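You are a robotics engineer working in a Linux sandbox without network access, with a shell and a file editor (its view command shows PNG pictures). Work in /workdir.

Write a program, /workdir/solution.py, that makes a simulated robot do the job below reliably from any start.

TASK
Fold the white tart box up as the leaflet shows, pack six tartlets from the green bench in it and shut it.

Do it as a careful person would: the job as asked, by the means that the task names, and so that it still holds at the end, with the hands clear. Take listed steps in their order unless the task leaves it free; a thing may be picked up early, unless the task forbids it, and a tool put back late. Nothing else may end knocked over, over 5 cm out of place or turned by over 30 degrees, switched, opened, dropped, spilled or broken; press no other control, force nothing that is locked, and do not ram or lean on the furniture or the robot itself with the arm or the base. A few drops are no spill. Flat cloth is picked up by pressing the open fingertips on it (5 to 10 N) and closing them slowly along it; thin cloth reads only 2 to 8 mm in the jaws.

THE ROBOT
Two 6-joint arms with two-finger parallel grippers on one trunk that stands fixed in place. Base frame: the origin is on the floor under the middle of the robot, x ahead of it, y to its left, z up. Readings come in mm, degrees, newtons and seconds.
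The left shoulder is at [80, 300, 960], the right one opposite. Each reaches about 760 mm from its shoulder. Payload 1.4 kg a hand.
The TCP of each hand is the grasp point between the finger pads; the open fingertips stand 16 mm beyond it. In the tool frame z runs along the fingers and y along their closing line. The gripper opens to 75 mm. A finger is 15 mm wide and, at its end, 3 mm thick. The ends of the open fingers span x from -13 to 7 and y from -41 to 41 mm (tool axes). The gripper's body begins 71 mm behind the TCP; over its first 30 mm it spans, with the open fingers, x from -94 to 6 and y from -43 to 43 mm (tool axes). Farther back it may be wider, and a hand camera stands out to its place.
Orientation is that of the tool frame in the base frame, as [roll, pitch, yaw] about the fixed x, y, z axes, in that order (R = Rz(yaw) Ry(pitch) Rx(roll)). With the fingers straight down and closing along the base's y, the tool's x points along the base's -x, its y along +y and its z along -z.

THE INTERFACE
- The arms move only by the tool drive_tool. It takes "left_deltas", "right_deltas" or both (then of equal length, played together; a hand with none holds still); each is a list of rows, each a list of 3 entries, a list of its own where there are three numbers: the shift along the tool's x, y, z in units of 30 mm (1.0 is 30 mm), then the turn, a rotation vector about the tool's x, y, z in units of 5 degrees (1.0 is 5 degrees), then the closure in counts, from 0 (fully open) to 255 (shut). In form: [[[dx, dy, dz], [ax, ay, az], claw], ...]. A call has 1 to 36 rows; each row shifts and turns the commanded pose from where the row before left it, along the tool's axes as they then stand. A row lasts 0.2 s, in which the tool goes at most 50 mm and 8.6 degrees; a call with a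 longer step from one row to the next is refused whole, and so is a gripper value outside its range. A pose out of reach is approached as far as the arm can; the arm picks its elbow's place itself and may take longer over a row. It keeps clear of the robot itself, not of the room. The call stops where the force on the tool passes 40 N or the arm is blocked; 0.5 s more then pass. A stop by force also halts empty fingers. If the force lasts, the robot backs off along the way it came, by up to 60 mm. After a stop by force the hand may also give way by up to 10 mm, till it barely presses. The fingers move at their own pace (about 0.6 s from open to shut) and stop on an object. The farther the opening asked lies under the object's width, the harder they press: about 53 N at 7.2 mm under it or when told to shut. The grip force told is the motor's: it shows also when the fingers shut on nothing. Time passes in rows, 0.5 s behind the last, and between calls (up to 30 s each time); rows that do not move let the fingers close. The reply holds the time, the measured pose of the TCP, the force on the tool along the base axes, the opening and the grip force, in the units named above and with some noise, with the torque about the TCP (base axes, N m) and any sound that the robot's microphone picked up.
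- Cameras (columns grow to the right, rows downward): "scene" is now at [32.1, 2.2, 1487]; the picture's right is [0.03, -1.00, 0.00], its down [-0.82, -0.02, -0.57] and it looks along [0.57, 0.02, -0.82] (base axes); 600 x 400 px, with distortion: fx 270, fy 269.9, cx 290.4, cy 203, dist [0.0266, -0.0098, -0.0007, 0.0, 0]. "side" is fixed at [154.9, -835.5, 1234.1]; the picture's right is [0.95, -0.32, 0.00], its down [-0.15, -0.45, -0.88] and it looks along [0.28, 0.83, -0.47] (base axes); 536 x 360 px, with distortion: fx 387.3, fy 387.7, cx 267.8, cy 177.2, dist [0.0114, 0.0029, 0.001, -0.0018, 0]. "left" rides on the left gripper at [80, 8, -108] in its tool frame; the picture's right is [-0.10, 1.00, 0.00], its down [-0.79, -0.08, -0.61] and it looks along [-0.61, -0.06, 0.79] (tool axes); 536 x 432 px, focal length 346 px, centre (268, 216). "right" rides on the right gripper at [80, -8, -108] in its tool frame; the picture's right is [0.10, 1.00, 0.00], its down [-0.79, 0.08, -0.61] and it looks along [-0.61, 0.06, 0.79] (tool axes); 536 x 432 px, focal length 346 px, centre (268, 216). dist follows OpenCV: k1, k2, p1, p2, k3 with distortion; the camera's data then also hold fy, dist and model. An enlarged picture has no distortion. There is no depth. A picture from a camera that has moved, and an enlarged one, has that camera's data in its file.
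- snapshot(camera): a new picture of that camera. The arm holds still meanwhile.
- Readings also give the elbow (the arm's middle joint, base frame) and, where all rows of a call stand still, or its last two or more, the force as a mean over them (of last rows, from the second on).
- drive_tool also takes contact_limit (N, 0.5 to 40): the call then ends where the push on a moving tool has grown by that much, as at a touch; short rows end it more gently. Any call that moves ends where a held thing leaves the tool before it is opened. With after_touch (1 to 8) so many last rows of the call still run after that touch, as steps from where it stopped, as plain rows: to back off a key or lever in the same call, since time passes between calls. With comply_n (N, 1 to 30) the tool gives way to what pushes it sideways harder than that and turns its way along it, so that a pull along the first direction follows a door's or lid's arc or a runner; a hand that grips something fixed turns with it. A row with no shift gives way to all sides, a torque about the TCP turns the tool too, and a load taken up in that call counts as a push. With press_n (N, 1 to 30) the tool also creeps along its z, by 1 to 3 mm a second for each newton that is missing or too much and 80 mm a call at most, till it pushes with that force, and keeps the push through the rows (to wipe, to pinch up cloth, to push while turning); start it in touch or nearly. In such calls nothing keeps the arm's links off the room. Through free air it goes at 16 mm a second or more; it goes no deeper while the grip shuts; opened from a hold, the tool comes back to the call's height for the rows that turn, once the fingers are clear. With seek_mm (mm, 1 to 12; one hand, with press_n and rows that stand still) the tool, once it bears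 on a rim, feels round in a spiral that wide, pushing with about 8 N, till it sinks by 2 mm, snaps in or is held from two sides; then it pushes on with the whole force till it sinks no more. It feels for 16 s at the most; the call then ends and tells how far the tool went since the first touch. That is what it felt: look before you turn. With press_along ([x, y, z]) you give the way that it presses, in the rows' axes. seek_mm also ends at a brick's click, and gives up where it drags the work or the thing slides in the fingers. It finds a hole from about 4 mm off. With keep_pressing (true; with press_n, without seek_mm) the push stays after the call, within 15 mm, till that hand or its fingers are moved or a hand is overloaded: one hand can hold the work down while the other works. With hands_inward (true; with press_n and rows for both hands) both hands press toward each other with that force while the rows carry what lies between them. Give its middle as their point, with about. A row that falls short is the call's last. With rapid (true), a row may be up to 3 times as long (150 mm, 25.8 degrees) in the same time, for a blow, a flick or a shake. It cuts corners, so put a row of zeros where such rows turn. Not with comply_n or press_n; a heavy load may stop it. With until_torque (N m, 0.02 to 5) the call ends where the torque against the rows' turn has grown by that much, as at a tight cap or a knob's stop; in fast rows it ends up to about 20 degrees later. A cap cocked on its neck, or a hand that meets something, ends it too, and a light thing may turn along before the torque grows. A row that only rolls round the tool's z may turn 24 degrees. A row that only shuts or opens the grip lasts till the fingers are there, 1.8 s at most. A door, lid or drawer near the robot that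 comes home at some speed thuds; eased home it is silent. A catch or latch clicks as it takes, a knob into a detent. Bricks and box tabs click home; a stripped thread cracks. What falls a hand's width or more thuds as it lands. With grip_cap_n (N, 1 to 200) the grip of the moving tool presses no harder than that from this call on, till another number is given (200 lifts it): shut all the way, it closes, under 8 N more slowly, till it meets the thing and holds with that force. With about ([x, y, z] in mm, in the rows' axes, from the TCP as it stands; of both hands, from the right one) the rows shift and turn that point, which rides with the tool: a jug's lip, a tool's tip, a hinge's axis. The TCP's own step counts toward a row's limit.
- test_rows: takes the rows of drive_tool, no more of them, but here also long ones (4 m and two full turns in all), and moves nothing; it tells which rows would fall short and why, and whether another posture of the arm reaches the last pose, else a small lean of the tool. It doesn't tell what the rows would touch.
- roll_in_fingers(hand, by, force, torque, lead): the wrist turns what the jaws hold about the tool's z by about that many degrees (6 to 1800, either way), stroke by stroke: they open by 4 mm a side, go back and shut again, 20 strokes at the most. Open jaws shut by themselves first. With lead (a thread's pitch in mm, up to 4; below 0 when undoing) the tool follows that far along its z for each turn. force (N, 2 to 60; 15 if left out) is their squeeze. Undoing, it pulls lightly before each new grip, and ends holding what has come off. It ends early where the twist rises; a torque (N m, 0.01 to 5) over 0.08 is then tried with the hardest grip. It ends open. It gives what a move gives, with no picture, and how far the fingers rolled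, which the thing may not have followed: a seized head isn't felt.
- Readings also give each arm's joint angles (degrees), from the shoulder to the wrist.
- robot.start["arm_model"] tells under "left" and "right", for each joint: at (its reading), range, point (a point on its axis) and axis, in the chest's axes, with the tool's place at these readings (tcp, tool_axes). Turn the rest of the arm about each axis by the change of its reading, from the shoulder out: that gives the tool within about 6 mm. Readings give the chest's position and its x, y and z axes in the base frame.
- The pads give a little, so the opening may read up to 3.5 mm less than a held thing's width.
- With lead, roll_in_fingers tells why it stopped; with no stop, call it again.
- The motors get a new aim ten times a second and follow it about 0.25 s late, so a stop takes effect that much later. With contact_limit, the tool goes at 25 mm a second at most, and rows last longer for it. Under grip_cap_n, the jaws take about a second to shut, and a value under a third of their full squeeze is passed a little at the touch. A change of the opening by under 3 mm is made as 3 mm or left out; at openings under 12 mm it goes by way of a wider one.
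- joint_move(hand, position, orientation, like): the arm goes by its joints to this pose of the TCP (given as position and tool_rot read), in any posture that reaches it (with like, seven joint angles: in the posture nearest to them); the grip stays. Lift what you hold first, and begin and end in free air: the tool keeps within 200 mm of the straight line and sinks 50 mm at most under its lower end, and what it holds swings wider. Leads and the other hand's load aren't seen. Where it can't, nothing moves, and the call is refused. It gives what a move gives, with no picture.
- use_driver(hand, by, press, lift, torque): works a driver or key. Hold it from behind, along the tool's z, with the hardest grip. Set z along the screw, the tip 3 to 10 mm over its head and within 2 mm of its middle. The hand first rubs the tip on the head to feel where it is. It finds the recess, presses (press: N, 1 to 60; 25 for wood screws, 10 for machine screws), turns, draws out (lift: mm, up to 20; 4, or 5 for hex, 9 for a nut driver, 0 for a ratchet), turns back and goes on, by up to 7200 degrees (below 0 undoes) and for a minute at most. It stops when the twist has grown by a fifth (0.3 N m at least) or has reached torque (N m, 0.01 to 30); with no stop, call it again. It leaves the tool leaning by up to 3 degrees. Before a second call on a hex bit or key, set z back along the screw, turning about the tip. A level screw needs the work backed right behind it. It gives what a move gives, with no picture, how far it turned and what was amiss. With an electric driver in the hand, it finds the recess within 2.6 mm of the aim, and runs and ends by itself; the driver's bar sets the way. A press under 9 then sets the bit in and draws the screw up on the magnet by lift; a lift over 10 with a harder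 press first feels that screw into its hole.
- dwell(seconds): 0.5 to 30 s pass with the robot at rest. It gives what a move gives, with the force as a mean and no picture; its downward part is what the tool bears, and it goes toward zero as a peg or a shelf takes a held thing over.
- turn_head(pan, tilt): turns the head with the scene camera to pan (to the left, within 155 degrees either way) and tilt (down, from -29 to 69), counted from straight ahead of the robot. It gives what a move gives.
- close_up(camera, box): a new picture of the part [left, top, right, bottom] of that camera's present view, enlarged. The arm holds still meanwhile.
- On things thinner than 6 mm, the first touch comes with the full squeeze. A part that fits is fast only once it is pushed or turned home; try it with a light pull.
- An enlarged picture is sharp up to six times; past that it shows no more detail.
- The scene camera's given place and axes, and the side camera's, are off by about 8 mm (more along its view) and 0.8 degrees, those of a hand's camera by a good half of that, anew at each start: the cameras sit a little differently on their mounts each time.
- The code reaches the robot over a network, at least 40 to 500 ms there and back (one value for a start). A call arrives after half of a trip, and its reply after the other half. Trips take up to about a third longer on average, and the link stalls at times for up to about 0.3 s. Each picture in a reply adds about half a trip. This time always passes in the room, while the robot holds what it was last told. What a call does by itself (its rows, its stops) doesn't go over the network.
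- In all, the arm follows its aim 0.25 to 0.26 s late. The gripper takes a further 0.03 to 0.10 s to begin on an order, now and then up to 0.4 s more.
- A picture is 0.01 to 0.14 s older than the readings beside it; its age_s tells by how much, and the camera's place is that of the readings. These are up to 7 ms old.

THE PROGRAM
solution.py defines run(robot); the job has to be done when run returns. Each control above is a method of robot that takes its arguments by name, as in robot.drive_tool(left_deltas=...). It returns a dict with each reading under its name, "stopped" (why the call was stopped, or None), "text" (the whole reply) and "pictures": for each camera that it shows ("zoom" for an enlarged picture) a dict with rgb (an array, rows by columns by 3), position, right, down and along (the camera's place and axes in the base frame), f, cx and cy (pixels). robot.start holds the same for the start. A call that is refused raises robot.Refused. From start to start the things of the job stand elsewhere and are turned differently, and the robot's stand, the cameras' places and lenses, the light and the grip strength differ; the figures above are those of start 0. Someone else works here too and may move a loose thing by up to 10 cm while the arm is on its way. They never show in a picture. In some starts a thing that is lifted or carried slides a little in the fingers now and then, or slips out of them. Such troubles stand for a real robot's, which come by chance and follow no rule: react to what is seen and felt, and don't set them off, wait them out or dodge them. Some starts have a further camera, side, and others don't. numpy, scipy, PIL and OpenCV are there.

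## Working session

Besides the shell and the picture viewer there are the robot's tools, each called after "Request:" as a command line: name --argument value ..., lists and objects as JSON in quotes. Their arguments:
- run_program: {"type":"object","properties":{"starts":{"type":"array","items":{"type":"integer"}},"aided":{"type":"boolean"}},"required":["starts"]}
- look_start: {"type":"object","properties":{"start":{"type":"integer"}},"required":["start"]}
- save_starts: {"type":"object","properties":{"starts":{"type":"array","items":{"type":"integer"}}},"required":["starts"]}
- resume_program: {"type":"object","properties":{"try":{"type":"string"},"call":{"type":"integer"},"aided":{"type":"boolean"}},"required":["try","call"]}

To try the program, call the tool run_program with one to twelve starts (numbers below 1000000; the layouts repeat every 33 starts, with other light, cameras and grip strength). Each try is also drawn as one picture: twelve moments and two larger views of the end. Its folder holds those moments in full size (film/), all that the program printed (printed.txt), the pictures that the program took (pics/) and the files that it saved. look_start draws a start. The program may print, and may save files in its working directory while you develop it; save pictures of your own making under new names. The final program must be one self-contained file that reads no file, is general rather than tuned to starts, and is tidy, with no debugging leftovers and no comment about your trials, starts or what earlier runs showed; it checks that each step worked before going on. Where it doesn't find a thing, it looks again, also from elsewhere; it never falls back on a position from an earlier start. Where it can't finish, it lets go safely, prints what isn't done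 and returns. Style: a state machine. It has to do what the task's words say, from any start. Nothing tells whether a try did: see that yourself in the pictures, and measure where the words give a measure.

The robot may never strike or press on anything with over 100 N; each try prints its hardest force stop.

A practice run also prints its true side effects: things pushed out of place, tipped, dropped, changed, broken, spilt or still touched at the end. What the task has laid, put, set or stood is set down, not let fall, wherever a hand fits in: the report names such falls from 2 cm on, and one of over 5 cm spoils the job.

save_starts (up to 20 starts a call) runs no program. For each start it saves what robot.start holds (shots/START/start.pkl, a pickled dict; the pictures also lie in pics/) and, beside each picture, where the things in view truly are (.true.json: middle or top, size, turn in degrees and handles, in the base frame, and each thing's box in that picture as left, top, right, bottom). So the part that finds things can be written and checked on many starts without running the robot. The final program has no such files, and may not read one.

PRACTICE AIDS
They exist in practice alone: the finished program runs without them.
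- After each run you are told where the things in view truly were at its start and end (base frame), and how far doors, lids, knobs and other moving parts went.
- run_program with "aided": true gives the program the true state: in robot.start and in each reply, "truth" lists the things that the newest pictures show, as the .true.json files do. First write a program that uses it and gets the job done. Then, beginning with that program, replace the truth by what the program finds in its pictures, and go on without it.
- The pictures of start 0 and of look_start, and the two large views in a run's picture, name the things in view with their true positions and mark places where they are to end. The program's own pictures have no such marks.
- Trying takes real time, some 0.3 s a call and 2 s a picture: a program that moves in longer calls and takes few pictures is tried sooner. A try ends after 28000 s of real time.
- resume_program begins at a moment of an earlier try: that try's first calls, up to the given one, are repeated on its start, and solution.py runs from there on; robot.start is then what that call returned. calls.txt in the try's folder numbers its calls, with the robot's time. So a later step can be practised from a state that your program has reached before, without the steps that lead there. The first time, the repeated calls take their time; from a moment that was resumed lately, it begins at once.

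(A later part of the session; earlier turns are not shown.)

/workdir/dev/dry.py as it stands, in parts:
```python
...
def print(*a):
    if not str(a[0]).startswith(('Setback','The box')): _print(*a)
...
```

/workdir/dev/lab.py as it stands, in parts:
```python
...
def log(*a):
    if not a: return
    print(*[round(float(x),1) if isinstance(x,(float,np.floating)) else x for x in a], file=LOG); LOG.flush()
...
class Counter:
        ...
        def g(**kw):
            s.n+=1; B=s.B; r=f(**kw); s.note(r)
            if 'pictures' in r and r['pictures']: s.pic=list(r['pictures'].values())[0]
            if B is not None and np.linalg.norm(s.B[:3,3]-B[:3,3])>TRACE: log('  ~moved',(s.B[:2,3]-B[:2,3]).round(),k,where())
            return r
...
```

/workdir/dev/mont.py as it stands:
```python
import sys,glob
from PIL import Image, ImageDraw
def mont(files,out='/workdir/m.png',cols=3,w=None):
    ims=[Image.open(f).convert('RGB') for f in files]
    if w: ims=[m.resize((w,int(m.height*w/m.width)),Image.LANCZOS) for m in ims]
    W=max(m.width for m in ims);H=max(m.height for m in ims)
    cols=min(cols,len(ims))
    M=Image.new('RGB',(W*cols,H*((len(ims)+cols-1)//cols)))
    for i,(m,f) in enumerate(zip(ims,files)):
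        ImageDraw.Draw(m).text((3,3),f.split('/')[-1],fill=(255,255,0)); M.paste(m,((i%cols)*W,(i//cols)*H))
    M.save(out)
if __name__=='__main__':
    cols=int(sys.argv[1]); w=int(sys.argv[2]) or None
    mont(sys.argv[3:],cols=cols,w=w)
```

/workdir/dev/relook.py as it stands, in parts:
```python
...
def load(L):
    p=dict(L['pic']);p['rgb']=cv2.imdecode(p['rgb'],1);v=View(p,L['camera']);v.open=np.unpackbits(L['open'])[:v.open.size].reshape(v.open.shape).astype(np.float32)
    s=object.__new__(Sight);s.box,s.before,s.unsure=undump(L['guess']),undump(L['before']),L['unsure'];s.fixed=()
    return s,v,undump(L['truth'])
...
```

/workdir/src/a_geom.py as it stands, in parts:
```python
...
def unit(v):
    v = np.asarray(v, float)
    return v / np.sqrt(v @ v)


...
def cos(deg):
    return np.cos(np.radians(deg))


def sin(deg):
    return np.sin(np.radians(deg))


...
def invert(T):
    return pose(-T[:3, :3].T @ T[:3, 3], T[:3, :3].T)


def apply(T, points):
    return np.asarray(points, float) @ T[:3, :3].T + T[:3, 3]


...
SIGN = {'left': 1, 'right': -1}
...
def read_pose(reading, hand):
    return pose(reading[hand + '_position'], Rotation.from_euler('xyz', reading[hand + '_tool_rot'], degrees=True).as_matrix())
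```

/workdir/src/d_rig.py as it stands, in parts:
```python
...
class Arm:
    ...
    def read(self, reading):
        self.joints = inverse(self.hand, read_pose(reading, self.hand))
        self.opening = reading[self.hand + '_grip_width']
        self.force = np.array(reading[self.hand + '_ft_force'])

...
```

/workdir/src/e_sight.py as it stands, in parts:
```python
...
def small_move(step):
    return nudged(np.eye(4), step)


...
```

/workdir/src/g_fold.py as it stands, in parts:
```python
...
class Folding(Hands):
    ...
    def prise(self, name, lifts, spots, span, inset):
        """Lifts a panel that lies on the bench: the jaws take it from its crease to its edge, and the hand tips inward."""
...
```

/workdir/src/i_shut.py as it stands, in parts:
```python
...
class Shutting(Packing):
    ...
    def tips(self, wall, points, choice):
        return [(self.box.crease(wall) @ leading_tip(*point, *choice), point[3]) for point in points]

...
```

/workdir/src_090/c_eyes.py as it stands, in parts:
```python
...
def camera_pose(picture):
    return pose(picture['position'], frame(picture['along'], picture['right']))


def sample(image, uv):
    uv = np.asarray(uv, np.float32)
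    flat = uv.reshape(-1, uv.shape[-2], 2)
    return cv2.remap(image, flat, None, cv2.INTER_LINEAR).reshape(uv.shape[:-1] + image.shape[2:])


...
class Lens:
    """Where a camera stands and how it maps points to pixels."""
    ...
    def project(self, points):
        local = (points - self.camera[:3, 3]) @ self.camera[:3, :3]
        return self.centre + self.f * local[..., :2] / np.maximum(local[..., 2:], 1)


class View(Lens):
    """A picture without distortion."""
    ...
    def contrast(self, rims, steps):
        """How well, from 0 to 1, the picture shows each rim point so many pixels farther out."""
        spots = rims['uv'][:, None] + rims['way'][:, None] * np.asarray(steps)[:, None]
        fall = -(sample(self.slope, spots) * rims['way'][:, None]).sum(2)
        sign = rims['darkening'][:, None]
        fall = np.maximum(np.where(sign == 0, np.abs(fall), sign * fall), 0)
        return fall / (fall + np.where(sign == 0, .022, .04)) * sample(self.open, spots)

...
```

```bash
cd /workdir && grep -h " sight" runs/095_start11/log.txt | tr '\n' ' '; echo; ls runs/095_start11 | head -20; grep -n -E "^ *(65[0-8])" runs/095_start11/calls.txt | cut -c1-200; for n in 0 1 7; do grep -h -E "picked" runs/095_start$n/log.txt | sed 's/  */ /g' | cut -c1-130; done
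```

```text
 sight [-0.5  0.2  1.1]  sight [ 1.1  3.  -0. ]  sight [-1.1 -1.2  1.4]  sight [0.2 2.8 0.5]  sight [3.6 3.3 1.8]  sight [5.9 6.1 2.6]  sight [-5.9  4.  -1. ]  sight [-0.2  0.5 -0.3]  sight [-1.2  4.5  0.2]  sight [-4.5  4.  -0.2]  sight [-4.9  3.1 -0.3]  sight [-6.3  3.7  0.6]  sight [1.4 1.  1.4] 
calls.txt
film
film.png
log.txt
looks.pkl
marks.pkl
pics
printed.txt
settle.txt
solution.py
650:650 1605.6 s drive_tool
651:651 1607.2 s drive_tool
652:652 1608.8 s drive_tool
653:653 1610.4 s drive_tool
654:654 1612.0 s drive_tool
655:655 1616.8 s drive_tool
656:656 1624.3 s drive_tool
657:657 1626.9 s drive_tool
658:658 1628.8 s drive_tool
 > picked tart-tcp [-1.1 0.6 -9.7] in box [ 39. -295. 10.] tilt 0.0 err [-0.6 -0.8 -5.4] w 43.7 g 1.3
 > picked tart-tcp [ -0.3 0.1 -11.7] in box [ -36. -283. 10.] tilt 0.0 err [ 1. -0.7 -0.8] w 38.5 g 5.0
 > picked tart-tcp [ 1.7 0.1 -14.5] in box [ 47. -421. 10.] tilt 0.0 err [1.7 0.2 1.4] w 45.5 g 1.0
 > picked tart-tcp [ 4.4 -1.8 -9. ] in box [-155. -291. 10.] tilt 0.0 err [-2.6 2.7 -5.2] w 43.7 g 2.0
 > picked tart-tcp [ 1. 0.7 -12.8] in box [ 29. -141. 10.] tilt 0.0 err [-1. -0.2 -0.9] w 39.2 g 6.0
 > picked tart-tcp [ 1.6 -0.9 -15.1] in box [ -45. -426. 10.] tilt 0.0 err [1.1 0.5 1.4] w 42.5 g 3.0
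 > picked tart-tcp [ -2.7 -1.4 -16.2] in box [-185. -398. 10.] tilt 0.0 err [1.8 0.4 1.5] w 44.0 g 2.1
 > picked tart-tcp [ -1.6 1.1 -11.4] in box [ 33. -145. 10.] tilt 0.0 err [ 0.7 -0.3 -1.2] w 44.0 g 2.1
 > picked tart-tcp [ 4.6 -2.8 -9.8] in box [ 93. -231. 10.] tilt 0.0 err [-1.6 0.1 -1.3] w 44.0 g 2.4
 > picked tart-tcp [ -1.3 -2.7 -12.9] in box [ 23. -265. 10.] tilt 0.0 err [ 1.8 -0.5 -0.5] w 42.2 g 3.4
 > picked tart-tcp [ 2.2 4.3 -10.1] in box [ 44. -206. 10.] tilt 0.0 err [-2.1 1.7 -2.8] w 43.8 g 2.6
 > picked tart-tcp [ 2.7 0.8 -14.5] in box [ 30. -288. 10.] tilt 0.0 err [-2.2 0.5 -0. ] w 44.0 g 1.9
 > picked tart-tcp [ 0.2 -5.1 -11.3] in box [ -58. -292. 10.] tilt 0.0 err [-0.8 1.2 -1.2] w 41.8 g 3.7
 > picked tart-tcp [ 0.6 -4.3 -12.1] in box [ -38. -362. 10.] tilt 0.0 err [ 0. -0.1 -0.9] w 41.6 g 4.2
 > picked tart-tcp [ -0.6 -3.6 -12.7] in box [ -30. -452. 10.] tilt 0.0 err [-0.6 -0.5 -0.7] w 42.2 g 3.7
 > picked tart-tcp [ 0.8 -4.2 -10.9] in box [-207. -297. 10.] tilt 0.0 err [ 0. 0.5 -3. ] w 43.8 g 2.5
 > picked tart-tcp [ 1. 1. -13.3] in box [ 76. -143. 10.] tilt 0.0 err [-1.9 -0.1 1.5] w 43.6 g 2.3
 > picked tart-tcp [ 2.7 1. -5.6] in box [ 37. -226. 10.] tilt 0.0 err [-1.5 4.2 -6.8] w 42.6 g 2.4
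 > picked tart-tcp [ 5.1 0.3 -11.6] in box [ -56. -215. 10.] tilt 0.0 err [-2.8 -0.2 -2.5] w 43.3 g 1.9
 > picked tart-tcp [ 2.7 1.8 -12.2] in box [ 41. -326. 10.] tilt 0.0 err [-0.5 -2.1 -1.8] w 42.0 g 2.7
 > picked tart-tcp [ 1.7 -1. -15.2] in box [ -50. -301. 10.] tilt 0.0 err [2.7 0.7 2. ] w 43.0 g 1.9
 > picked tart-tcp [ 9.1 -1.2 -8.6] in box [-152. -329. 10.] tilt 0.0 err [-5.6 -0.6 -5.3] w 43.3 g 2.0
 > picked tart-tcp [ 8.2 -1.3 -8.2] in box [-210. -239. 10.] tilt 0.0 err [-3.9 0.2 -6. ] w 43.7 g 1.4
 > picked tart-tcp [ 2.1 2.1 -11. ] in box [ 49. -142. 10.] tilt 0.0 err [-0.4 -0.7 -1. ] w 41.4 g 3.4
```

View /workdir/runs/095_start11/film.png

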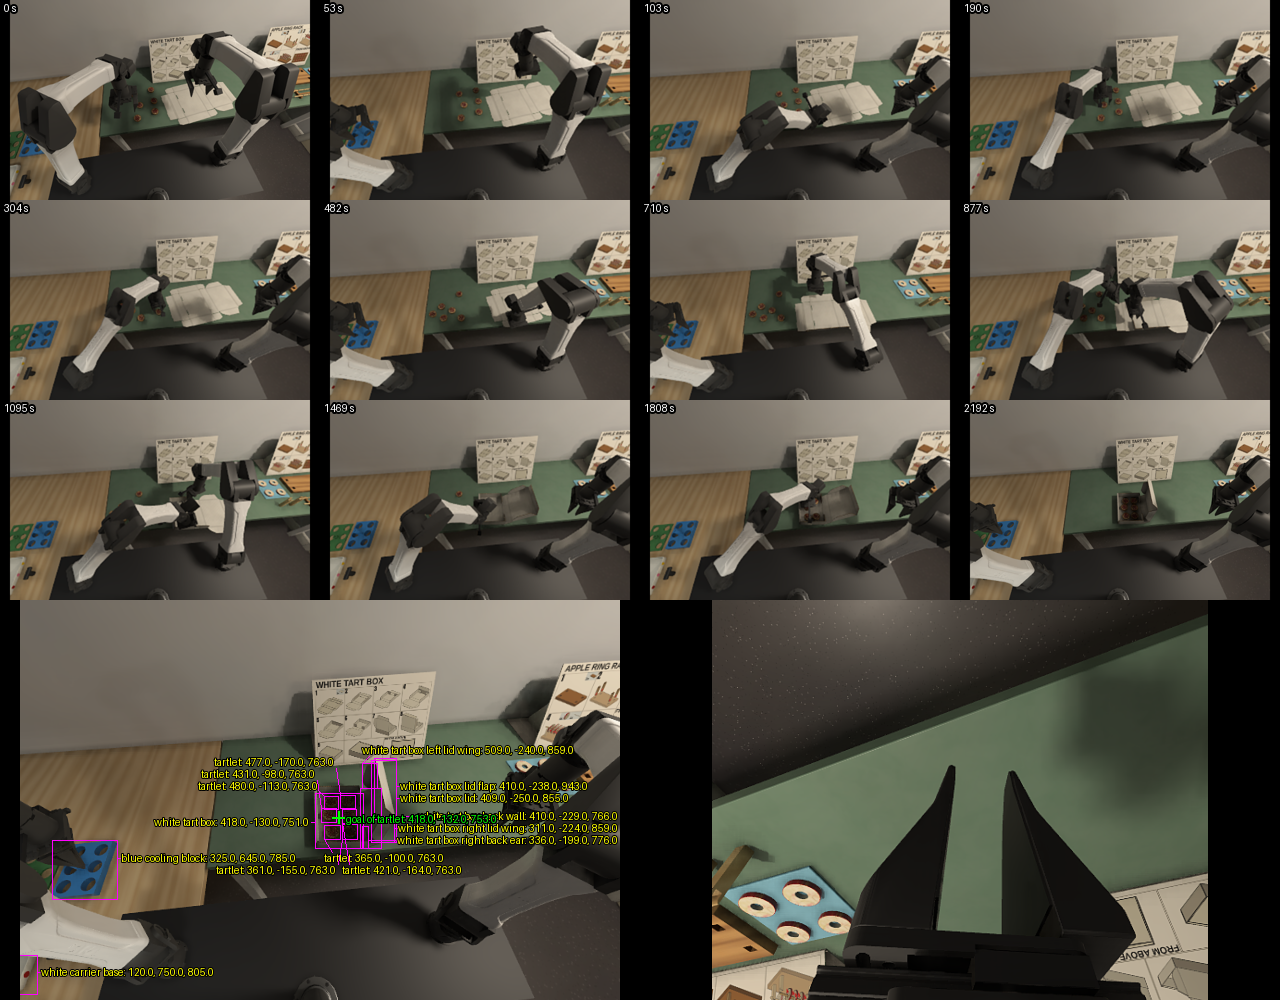

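```bash
cd /workdir
cat > dev/handeye.py <<'E'
import re,sys,glob,numpy as np
for d in sorted(glob.glob('/workdir/runs/'+sys.argv[1]+'*')):
    L=open(d+'/log.txt').read().replace('[',' ').replace(']',' ').split('\n')
    for i,l in enumerate(L):
        if l.startswith('transfer') and i+2<len(L) and 'sight' in L[i+1] and 'picked' in L[i+2]:
            a=l.split();way=np.radians(float(a[5]));s=np.array(L[i+1].split()[1:4],float);t=np.array(L[i+2].split()[3:6],float)
            print(d[-7:],a[1][0],a[2].rjust(2),'sight',np.round([s[0]*np.cos(way)+s[1]*np.sin(way),-s[0]*np.sin(way)+s[1]*np.cos(way),s[2]],1),'tart-tcp',t,'lateral sum',round(t[1]-s[0]*np.sin(way)+s[1]*np.cos(way),1))
E
python3 dev/handeye.py 095 | awk '{$1=$1};1' | sort -s -k1,2 | cut -c1-100; python3 dev/mont.py 4 400 shots/{0,3,11,13}/pics/*_left.png shots/{0,3,11,13}/pics/*_right.png
```

```text
_start0 l 8 sight [1.2 4.3 0.7] tart-tcp [ -0.3 0.1 -11.7] lateral sum 4.4
_start0 l 24 sight [3.2 5. 0.6] tart-tcp [ 1.7 0.1 -14.5] lateral sum 5.1
_start0 l 24 sight [5.5 4.3 1.7] tart-tcp [ 4.4 -1.8 -9. ] lateral sum 2.5
_start0 l 24 sight [4.4 5.1 1.2] tart-tcp [ 1.6 -0.9 -15.1] lateral sum 4.2
_start0 l 24 sight [8.3 5.2 2.2] tart-tcp [ -2.7 -1.4 -16.2] lateral sum 3.8
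_start0 r 24 sight [ 8.6 -1.5 2.7] tart-tcp [-1.1 0.6 -9.7] lateral sum -0.9
_start0 r 16 sight [ 3.7 -1.3 1.4] tart-tcp [ 1. 0.7 -12.8] lateral sum -0.6
_start0 r 0 sight [ 2.8 -1.6 1.6] tart-tcp [ -1.6 1.1 -11.4] lateral sum -0.5
_start1 l 0 sight [-5. 0.8 0.1] tart-tcp [ 4.6 -2.8 -9.8] lateral sum -2.0
_start1 l 24 sight [3.1 4.4 1. ] tart-tcp [ -1.3 -2.7 -12.9] lateral sum 1.7
_start1 l 8 sight [-0.1 5.7 0.7] tart-tcp [ 0.2 -5.1 -11.3] lateral sum 0.6
_start1 l 24 sight [1.5 5.9 0.6] tart-tcp [ 0.6 -4.3 -12.1] lateral sum 1.6
_start1 l 24 sight [3.6 6.5 1. ] tart-tcp [ -0.6 -3.6 -12.7] lateral sum 2.9
_start1 l 31 sight [3.9 6.1 1.6] tart-tcp [ 0.8 -4.2 -10.9] lateral sum 1.9
_start1 r 0 sight [ 1.2 -2.2 1.9] tart-tcp [ 2.2 4.3 -10.1] lateral sum 2.1
_start1 r 24 sight [ 4.4 -0.1 2. ] tart-tcp [ 2.7 0.8 -14.5] lateral sum 0.7
_start1 r 0 sight [ 0.6 -0.4 0.9] tart-tcp [ 1. 1. -13.3] lateral sum 0.6
_start5 l 31 sight [4.2 3.8 1.8] tart-tcp [ 5.6 0.7 -13.6] lateral sum 4.5
_start5 l 0 sight [ 3.5 -3.2 0.9] tart-tcp [ -1.3 -0.6 -12.1] lateral sum -3.8
_start5 l 0 sight [1.1 2.8 0.5] tart-tcp [ 1.5 1.2 -8.6] lateral sum 4.0
_start5 l 0 sight [-2.7 1.9 0.6] tart-tcp [ 0.7 4.2 -12.3] lateral sum 6.1
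_start7 l 24 sight [1.8 4.3 0.8] tart-tcp [ 1.7 -1. -15.2] lateral sum 3.3
_start7 l 24 sight [3.4 5.2 1.4] tart-tcp [ 9.1 -1.2 -8.6] lateral sum 4.0
_start7 l 38 sight [4.9 4.8 2.3] tart-tcp [ 8.2 -1.3 -8.2] lateral sum 3.5
_start7 r 0 sight [-1.5 -3.5 1.4] tart-tcp [ 2.7 1. -5.6] lateral sum -2.5
_start7 r 24 sight [ 4.6 -2.5 1.7] tart-tcp [ 5.1 0.3 -11.6] lateral sum -2.2
_start7 r 24 sight [ 6.4 -2.3 1.6] tart-tcp [ 2.7 1.8 -12.2] lateral sum -0.5
_start7 r 0 sight [ 0.9 -2.5 0.9] tart-tcp [ 2.1 2.1 -11. ] lateral sum -0.4
_start9 l 24 sight [1.4 3.6 1. ] tart-tcp [11.6 1. -3.9] lateral sum 4.6
_start9 l 16 sight [-0.3 2.8 0.8] tart-tcp [ 6.6 1.7 -5. ] lateral sum 4.5
_start9 l 0 sight [-0.5 1.8 0.5] tart-tcp [ 2. 4.1 -9.6] lateral sum 5.9
start11 l 0 sight [-0.5 0.2 1.1] tart-tcp [ 5.7 1.7 -3.4] lateral sum 1.9
start11 l 38 sight [-0.8 3.1 -0. ] tart-tcp [ 8.9 3.4 -9.9] lateral sum 6.5
start11 l 0 sight [-1.3 -0.9 1.4] tart-tcp [ 3.4 3.4 -10.2] lateral sum 2.5
start11 l 24 sight [-1.7 2.3 0.5] tart-tcp [ 5.6 1.6 -14.3] lateral sum 3.9
start11 l 24 sight [-7. 1.5 -1. ] tart-tcp [ 9.2 4.7 -11.7] lateral sum 6.2
start11 l 24 sight [-3. 3.6 0.2] tart-tcp [ 7.7 0.7 -9.3] lateral sum 4.3
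start11 l 24 sight [-5.4 2.7 -0.2] tart-tcp [ 28.5 2.5 -17. ] lateral sum 5.2
start11 l 24 sight [-5.5 1.7 -0.3] tart-tcp [ 9.7 2.4 -12.3] lateral sum 4.1
start11 l 0 sight [-6.8 2.7 0.6] tart-tcp [ 4.3 2.9 -10.1] lateral sum 5.6
start11 r 0 sight [ 4.8 -0.6 1.8] tart-tcp [-2. 2.3 -8.2] lateral sum 1.7
start11 r 24 sight [ 8.5 -0.5 2.6] tart-tcp [ -2.3 1.7 -13.1] lateral sum 1.2
start11 r 0 sight [-0.5 -0.1 -0.3] tart-tcp [ 0. 1.2 -11.5] lateral sum 1.1
start11 r 0 sight [ 1.7 -0.4 1.4] tart-tcp [ 0.2 2.4 -12.7] lateral sum 2.0
```

View /workdir/m.png

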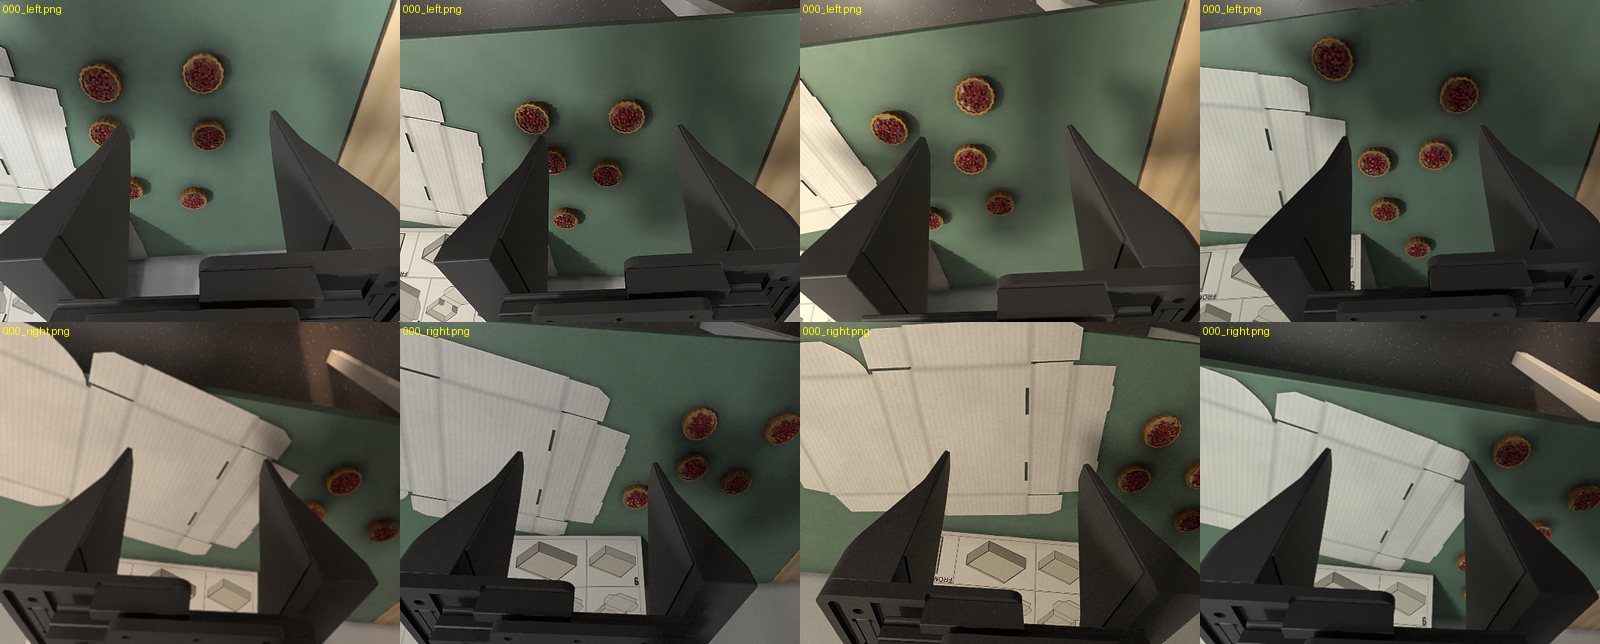

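```bash
cd /workdir && cat > dev/tips.py <<'E'
import glob,pickle
exec(''.join(open(f).read() for f in sorted(glob.glob('/workdir/src/[a-e]_*.py'))))
np.set_printoptions(precision=1,suppress=True,linewidth=200)
tiles=[]
for n,hand in (0,'right'),(11,'right'),(3,'left'):
    st=pickle.load(open(f'shots/{n}/start.pkl','rb'));p=st['pictures'][hand]
    eye=invert(read_pose(st,hand))@camera_pose(p);L=Lens(p,eye);print(eye[:3,3],p['f'],p['cx'],p['cy'],st[hand+'_grip_width'])
    for side in 1,-1:
        uv=L.project(np.array([[7,side*37.5,16.]]))[0];u,v=uv.round().astype(int)
        im=cv2.resize(p['rgb'][v-25:v+95,u-60:u+60],None,fx=4,fy=4,interpolation=cv2.INTER_CUBIC);im=(255*(im/255.)**.6).astype(np.uint8)
        for P in [(7,37.5,16),(-8,37.5,16),(7,40.5,16),(7,44.5,-15),(-13,37.5,16),(-37,37.5,-15)]:
            q=(L.project(np.array([P[0],side*P[1],P[2]],float))-[u-60,v-25]+.5)*4;cv2.circle(im,q.astype(int).tolist(),3,(255,0,0),-1)
        tiles.append(im)
cv2.imwrite('m.png',np.vstack([np.hstack(tiles[::2]),np.hstack(tiles[1::2])])[...,::-1])
E
python3 dev/tips.py
```

```text
[  80.2   -6.5 -108.6] 345.6 268.0 216.0 75.1
[  79.4   -6.6 -108.7] 345.6 268.0 216.0 75.0
[  80.8    6.6 -108.2] 345.6 268.0 216.0 75.0
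```

View /workdir/m.png

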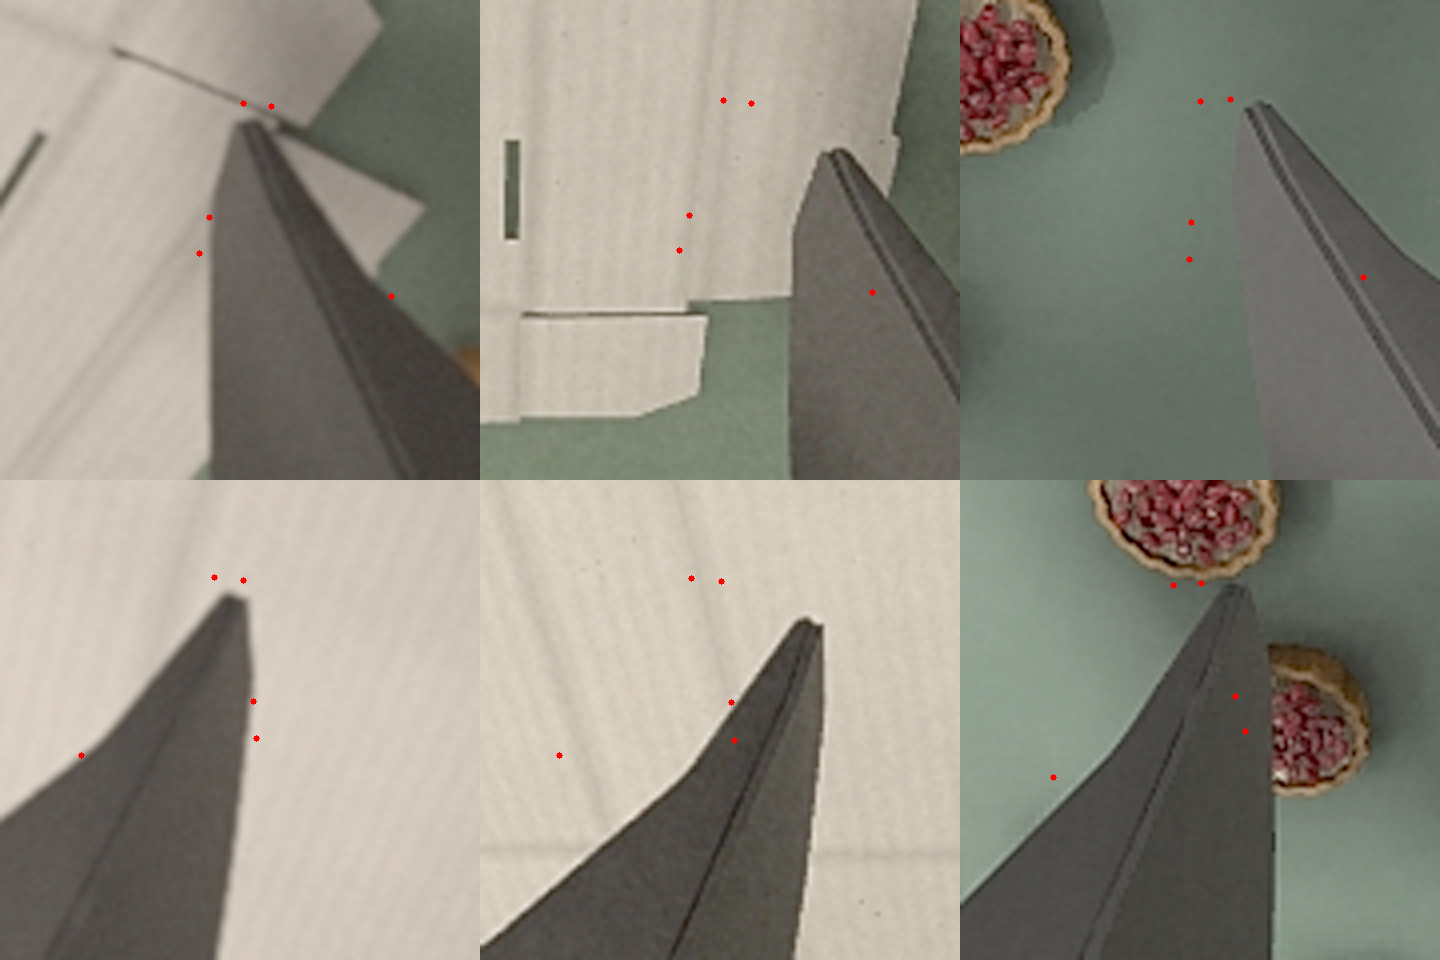

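```bash
cd /workdir && cat > dev/tips.py <<'E'
import glob,pickle
exec(''.join(open(f).read() for f in sorted(glob.glob('/workdir/src/[a-e]_*.py'))))
np.set_printoptions(precision=1,suppress=True,linewidth=200)
def marks(OUT,width):
    pts,al=[],[]
    for side in 1,-1:
        o=(OUT+[0,width/2,0])*[1,side,1]
        for a,b,n in zip(o,o[1:],(7,4,2,9)):
            for t in (np.arange(n)+.5)/n: pts.append(a+t*(b-a));al.append(side*unit(b-a))
    return np.array(pts),np.array(al)
def rims(view,pts,al):
    uv=view.project(pts);way=view.project(pts+al)-uv;way=np.c_[-way[:,1],way[:,0]]/np.linalg.norm(way,axis=1)[:,None]
    return dict(uv=uv,way=way,darkening=np.ones(len(uv)))
def find(view,pts,al,first=True,move=np.zeros(3)):
    R=view.camera[:3,:3]
    if first:
        r=rims(view,pts,al);g=np.stack(np.meshgrid(np.arange(-15,15,.6),np.arange(-15,15,.6),np.arange(-12,13,2.)),-1).reshape(-1,3)@R.T
        sc=[]
        for m in np.array_split(g,8):
            fall=np.maximum(-(sample(view.slope,view.project(pts+m[:,None]))*r['way']).sum(2),0);sc.append((fall/(fall+.04)).mean(1))
        sc=np.concatenate(sc);move=g[sc.argmax()]
    steps=np.arange(-2.5,2.6,.25)
    for _ in range(3):
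        r=rims(view,pts+move,al);c=view.contrast(r,steps);w=np.maximum(c-.8*c.max(1)[:,None],0);miss=w@steps/(w.sum(1)+1e-6);tr=np.clip(c.max(1)-.3,0,.3)/(1+miss**2)
        J=((view.project(pts+move+np.eye(3)[:,None])-r['uv'])*r['way']).sum(2).T
        move=move+np.linalg.lstsq(J*tr[:,None],miss*tr,rcond=None)[0]
    return move,c.max(1).mean(),r['uv']+r['way']*miss[:,None],r['way'],tr
V=[]
for n in range(20):
    st=pickle.load(open(f'shots/{n}/start.pkl','rb'))
    for hand in SIGN:
        p=st['pictures'][hand];V.append((n,hand,View(p,invert(read_pose(st,hand))@camera_pose(p)),st[hand+'_grip_width']))
def out(x): return np.array([(x[0],0,-10),(x[1],0,16),(x[2],0,16),(x[2],x[3],16),(x[5],x[4],-10)])
x=np.array([-25,-5,5,2.6,7,5.])
for it in range(4):
    F=[find(v,*marks(out(x),75.)) for n,h,v,w in V]
    def res(y):
        P,_=marks(out(y[:6]),75.);r=[]
        for (n,h,v,w),(m,q,uv,way,tr),e in zip(V,F,y[6:].reshape(-1,6)):
            L=copy(v);L.camera=v.camera@small_move(e);r+=[((L.project(P)-uv)*way).sum(1)*tr*5*(q>.5),e/[4,4,4,.45,.45,.45]]
        return np.concatenate(r)
    y=least_squares(res,np.r_[x,np.concatenate([np.r_[-f[0]@v[2].camera[:3,:3],0,0,0] for f,v in zip(F,V)])]).x;x=y[:6];print(x)
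for (n,h,v,w),f in zip(V,F): print(n,h[0],f[0]@v.camera[:3,:3],round(f[1],2),end=' | ')
M=np.array([f[0]@v[2].camera[:3,:3] for f,v in zip(F,V)]);print();print(M[::2].mean(0),M[1::2].mean(0),M.std(0))
E
time python3 dev/tips.py
```

```text
[-26.2  -5.4   5.7   2.6   6.6   6.5]
[-26.4  -5.8   5.7   2.7   6.5   6.6]
[-26.5  -6.    5.7   2.7   6.5   6.7]
[-26.5  -6.    5.7   2.7   6.5   6.7]
0 l [ -0.2  -5.2 -12. ] 0.66 | 0 r [-0.1  0.4  1.5] 0.82 | 1 l [ 1.4  1.9 -0.2] 0.72 | 1 r [-0.4 -1.  -5.6] 0.81 | 2 l [0.6 0.1 4.4] 0.73 | 2 r [-4.2  3.  -2.9] 0.82 | 3 l [ 4.5 -0.9  0.4] 0.6 | 3 r [-8.3  2.1  3.7] 0.76 | 4 l [ 1.  -1.1 -7. ] 0.68 | 4 r [0.7 1.  8. ] 0.84 | 5 l [ 3.5 -1.   4.2] 0.82 | 5 r [ 2.   2.2 -8.4] 0.74 | 6 l [4.6 3.9 5.8] 0.83 | 6 r [ 0.9  2.9 -2.3] 0.86 | 7 l [ 0.6 -3.   3.5] 0.73 | 7 r [-3.  -2.   4.6] 0.72 | 8 l [-4.1 -1.  -2.6] 0.75 | 8 r [-0.8  0.1 -5.5] 0.81 | 9 l [-1.4  0.9 -1.5] 0.67 | 9 r [0.9 4.3 6.6] 0.82 | 10 l [ 1.4  1.9 -2.9] 0.69 | 10 r [-3.1  3.1  1. ] 0.82 | 11 l [-1.3  1.7 -7.6] 0.67 | 11 r [10.2  3.6 -1.3] 0.83 | 12 l [-1.6  0.   2.9] 0.63 | 12 r [-5.2  0.1 -1.8] 0.82 | 13 l [ 6.  -0.2  2.1] 0.77 | 13 r [-1.2  2.2 -5.1] 0.81 | 14 l [ 4.   1.9 -7.2] 0.82 | 14 r [-2.1  2.3  7.5] 0.81 | 15 l [ 1.7 -2.2 -6.9] 0.67 | 15 r [ 1.7 -5.6 -6.4] 0.74 | 16 l [-1.9  2.5 -0.8] 0.81 | 16 r [-0.2 -0.9  8.7] 0.8 | 17 l [ 3.1 -5.3 -5.2] 0.8 | 17 r [0.9 2.1 6.6] 0.74 | 18 l [-0.3  5.1  3.4] 0.49 | 18 r [0.4 2.7 5.4] 0.82 | 19 l [-1.2 -4.3 -2. ] 0.82 | 19 r [ 1.4  2.5 -6.3] 0.67 | 
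[ 1.  -0.2 -1.5] [-0.5  1.3  0.4] [3.2 2.6 5.3]
real	0m37.345s
user	0m38.148s
sys	0m4.082s
```

```bash
cd /workdir && cat > dev/tips2.py <<'E'
import glob,pickle,zlib
exec(open('dev/tips.py').read().split('V=[]')[0])
OUT=np.array([(-26.5,0,-10),(-6,0,16),(5.7,0,16),(5.7,2.7,16),(6.7,6.5,-10)])
for n in 0,1,2,5,7,9,10,11:
    m=pickle.load(open(f'runs/095_start{n}/marks.pkl','rb'));d=pickle.loads(zlib.decompress(m[min(m)][1]));st=pickle.load(open(f'shots/{n}/start.pkl','rb'))
    for hand in SIGN:
        eye=d['eyes'][hand];v=View(st['pictures'][hand],eye);mv=find(v,*marks(OUT,75.))[0];tip=np.array([0,0,16.])
        seen=apply(invert(eye),tip+mv);print(n,hand[0],'move',mv,'left over (tool axes)',apply(eye@d['eye_errors'][hand],seen)-tip)
E
python3 dev/tips2.py
```

```text
0 l move [11.5  0.9 -6.3] left over (tool axes) [-2.1  0.9  1.2]
0 r move [-1.2  0.   0.9] left over (tool axes) [-1.1  1.2 -0.7]
1 l move [-1.4  1.3 -1.3] left over (tool axes) [ 0.6 -1.2  0.2]
1 r move [ 4.2 -0.8 -3.8] left over (tool axes) [-0.5 -0.7 -1. ]
2 l move [-2.9  0.3  3.4] left over (tool axes) [ 1.2  0.3 -1.4]
2 r move [-1.  -4.1 -4.1] left over (tool axes) [-0.1 -0.1 -1. ]
5 l move [-2.1  3.3  4. ] left over (tool axes) [-0.6  1.9 -1.1]
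5 r move [ 3.6  1.6 -8. ] left over (tool axes) [-0.4  1.7 -2.3]
7 l move [0.1 0.6 4.6] left over (tool axes) [ 0.3 -0.3 -0.2]
7 r move [-1.5 -2.9  4.9] left over (tool axes) [ 0.3 -1.3 -1.6]
9 l move [ 0.4 -1.4 -1.7] left over (tool axes) [-1.2  0.5 -3.1]
9 r move [-7.3  1.7  2.6] left over (tool axes) [-2.9  0.3 -1.7]
10 l move [ 0.1  1.4 -3.5] left over (tool axes) [-2.3  1.3  1.4]
10 r move [-3.4 -2.8 -1.1] left over (tool axes) [-1.2  0.6 -1.4]
11 l move [ 3.5 -0.9 -7. ] left over (tool axes) [-0.2  0.8 -3.8]
11 r move [-1.1 10.3 -3.3] left over (tool axes) [-1.1  1.7 -1.6]
```

```bash
cd /workdir; ls; wc -l src/*; cat dev/mk.sh; cat dev/lab.py; cat dev/x.py
```

```text
__pycache__
dev
m.png
m2.png
pics
runs
shots
solution.py
src
src_090
src_hold
src_old
start0
   167 src/a_geom.py
   104 src/b_box.py
   205 src/c_eyes.py
   326 src/d_rig.py
   308 src/e_sight.py
   153 src/f_hands.py
   414 src/g_fold.py
   215 src/h_pack.py
   113 src/i_shut.py
    91 src/j_job.py
  2096 total
#!/bin/sh
# usage: mk.sh [run_start call]  -> builds solution.py from src + lab + x.py
cd /workdir; python3 - "$@" <<'PY'
import sys,pickle,glob
src=''.join(open(f).read() for f in sorted(glob.glob('src/[a-y]_*.py')))+open('dev/lab.py').read()
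if len(sys.argv)>2:
    d=glob.glob(f'runs/{sys.argv[1]}*')[0];m=pickle.load(open(d+'/marks.pkl','rb'))[int(sys.argv[2])];src+=f'\nRESUME={m!r}\n';print(d[5:],m[0])
src+=open('dev/x.py').read();open('solution.py','w').write(src);compile(src,'solution.py','exec')
PY
import pickle,zlib,time
LOG = open('log.txt', 'w')
np.set_printoptions(precision=1, suppress=True, linewidth=200)
def log(*a):
    if not a: return
    print(*[round(float(x),1) if isinstance(x,(float,np.floating)) else x for x in a], file=LOG); LOG.flush()
RESUME=None;TRACE=12
def short(k): return ''.join(x[0] for x in k.split())
class Counter:
    def __init__(s,robot,n): s._r=robot; s.n=n; s.start=robot.start; s.Refused=robot.Refused; s.known={}; s.B=None; s.tilt=0; s.tarts=[]; s.t=0; s.note(robot.start)
    def note(s,r):
        s.t=r.get('time',s.t)
        for t in r.get('truth',[]):
            if 'now' in t and 'tart box' in t['name']:
                s.known[t['name'][15:].replace('right','near').replace('left','far').replace('lid wing','wing').replace('lid flap','flap').replace('tuck ','')]=t['now']
            if t['name']=='white tart box': s.B=pose([t['centre'][0],t['centre'][1],750],turn(UP,t['yaw'])) if t['tilt']<6 else pose(t['centre'],turn(UP,t['yaw'])@turn([1,0,0],t['tilt']))@shift(z=-1.4); s.tilt=t['tilt']
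        ta=[t['centre']+[t['tilt']] for t in r.get('truth',[]) if t['name']=='tartlet']
        if ta: s.tarts=ta
        if r.get('stopped'): log('  !!',r['stopped'][:150])
        for l in r.get('text','').split('\n'):
            if any(k in l for k in('sound','hear','click','short','thud')): log('  !!',l[:160])
    def __getattr__(s,k):
        f=getattr(s._r,k)
        def g(**kw):
            s.n+=1; B=s.B; r=f(**kw); s.note(r)
            if 'pictures' in r and r['pictures']: s.pic=list(r['pictures'].values())[0]
            if B is not None and np.linalg.norm(s.B[:3,3]-B[:3,3])>TRACE: log('  ~moved',(s.B[:2,3]-B[:2,3]).round(),k,where())
            return r
        return g
def where(tb=None):
    import traceback
    return [f.name+':'+str(f.lineno) for f in (traceback.extract_tb(tb) if tb else traceback.extract_stack()) if f.name not in('g','send','move','run','main','<module>','withdraw','where','<lambda>','work') and 'solution' in f.filename][-3:]
KINDS=('Arm','Box','Lens')
def dump(o):
    if type(o).__name__ in KINDS: return (type(o).__name__,{k:dump(v) for k,v in o.__dict__.items()})
    return o
def undump(o):
    if isinstance(o,tuple) and len(o)==2 and isinstance(o[0],str) and o[0] in KINDS:
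        x=object.__new__(globals()[o[0]]); x.__dict__.update({k:undump(v) for k,v in o[1].items()}); return x
    return o
class Lab:
    "mixin for experiments: compares with the truth, marks for resuming"
    G=np.eye(4);verbose=False;watch=()
    def __init__(s,robot):
        s.marks={};s.looks=[];s.t0=time.time()
        if RESUME:
            d=pickle.loads(zlib.decompress(RESUME[1])); s.robot=Counter(robot,RESUME[0]); s.robot.known,s.robot.B,s.robot.tarts=d.pop('_truth')
            s.__dict__.update({k:undump(v) for k,v in d.items()}); s.reading=robot.start
        else: super().__init__(Counter(robot,0))
    def mark(s,name):
        d={k:dump(v) for k,v in s.__dict__.items() if k not in('robot','marks','reading','looks','result','t0','verbose','watch','setbacks','sightings')}; d['_truth']=(s.robot.known,s.robot.B,s.robot.tarts)
        s.marks[s.robot.n]=(s.robot.n,zlib.compress(pickle.dumps(d))); pickle.dump(s.marks,open('marks.pkl','wb')); log(f'@{s.robot.n}',name,f't={s.robot.t:.0f}/{time.time()-s.t0:.0f}')
    def trouble(s,e):
        log('SETBACK',str(e)[:110],where(e.__traceback__),s.truth());s.setbacks=getattr(s,'setbacks',0)+1
        if s.setbacks>s.patience: raise SystemExit('patience')
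    patience=5
    def truth(s):
        R=s.robot
        if R.B is None: return ''
        return f"box{R.B[:2,3].round()} y{bearing(R.B[:,0])%360:.0f} t{R.tilt:.0f} "+' '.join(f"{short(k)}={v:.0f}" for k,v in R.known.items() if (k in s.unsure or k in s.watch))
    def show(s,arm,tag=''):
        B=invert(s.box.place if s.robot.B is None else s.G@s.robot.B); M=arm.pose; w=arm.opening
        if tag in('picked','set','left'):
            t=np.array(s.robot.tarts);p=apply(s.G,t[:,:3]);i=np.linalg.norm(p-M[:3,3],axis=1).argmin();H=frame(UP,-M[:3,0])
            return log('   >',tag,'tart-tcp',H.T@(p[i]-M[:3,3]),'in box',apply(B,p[i]).round(),'tilt',t[i,3],'err',H.T@(M[:3,3]-arm.aim[:3,3]),'w',w,'g',s.reading[arm.hand+'_gripper_force'])
        log('   >',tag,arm.hand[0],'tips',apply(B@M,[0,w/2,16]).round(),apply(B@M,[0,-w/2,16]).round() if w>4 else '','err',(B[:3,:3]@(M[:3,3]-arm.aim[:3,3])).round(),'F',(B[:3,:3]@arm.force).round(),'w',w,'g',round(s.reading[arm.hand+'_gripper_force']),s.truth())
    def note(s,arm,error,band):
        open('settle.txt','a').write(' '.join(map(str,[SIGN[arm.hand],*np.r_[arm.goal,error,band,arm.way,arm.trim.ravel()].round(2)]))+'\n')
    def adjust(s):
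        super().adjust()
        if s.robot.B is not None: s.G=s.box.place@invert(s.robot.B)
    def report(s,view,box,agreed,shown,lifted):
        R=s.robot;T=None if R.B is None else Box(s.G@R.B,dict(R.known))
        pic={**R.pic,'rgb':cv2.imencode('.png',R.pic['rgb'])[1]}
        s.looks.append(dict(n=R.n,pic=pic,camera=view.camera,open=np.packbits(view.open>0),guess=dump(s.box),before=dump(s.before),unsure=s.unsure,lifted=lifted,truth=dump(T),found=dump(box)))
        pickle.dump(s.looks,open('looks.pkl','wb'))
        names=[k for k in NAMES if k in s.unsure or (T and abs(T.angles[k]-box.angles[k])>(4,8)[k in('wall top','inner wall')])]
        log(f' {"conf" if lifted=="confirm" else "look"}{R.n} {agreed/(shown+10):.2f}',box.place[:2,3].round(),round(bearing(box.place[:,0])%360),'e',offset(T.place,box.place)[[0,1,5]].round() if T else '',
            ' '.join(f"{short(k)}={box.angles[k]:.0f}"+(f"({T.angles[k]:.0f})" if T else '') for k in names))

def run(robot):
    s=X(robot)
    try: s.main()
    except (Exception,SystemExit) as e: log('FAILED',repr(e)[:200],where(e.__traceback__))
class X(Lab,Job):
    def main(s): s.work()
```

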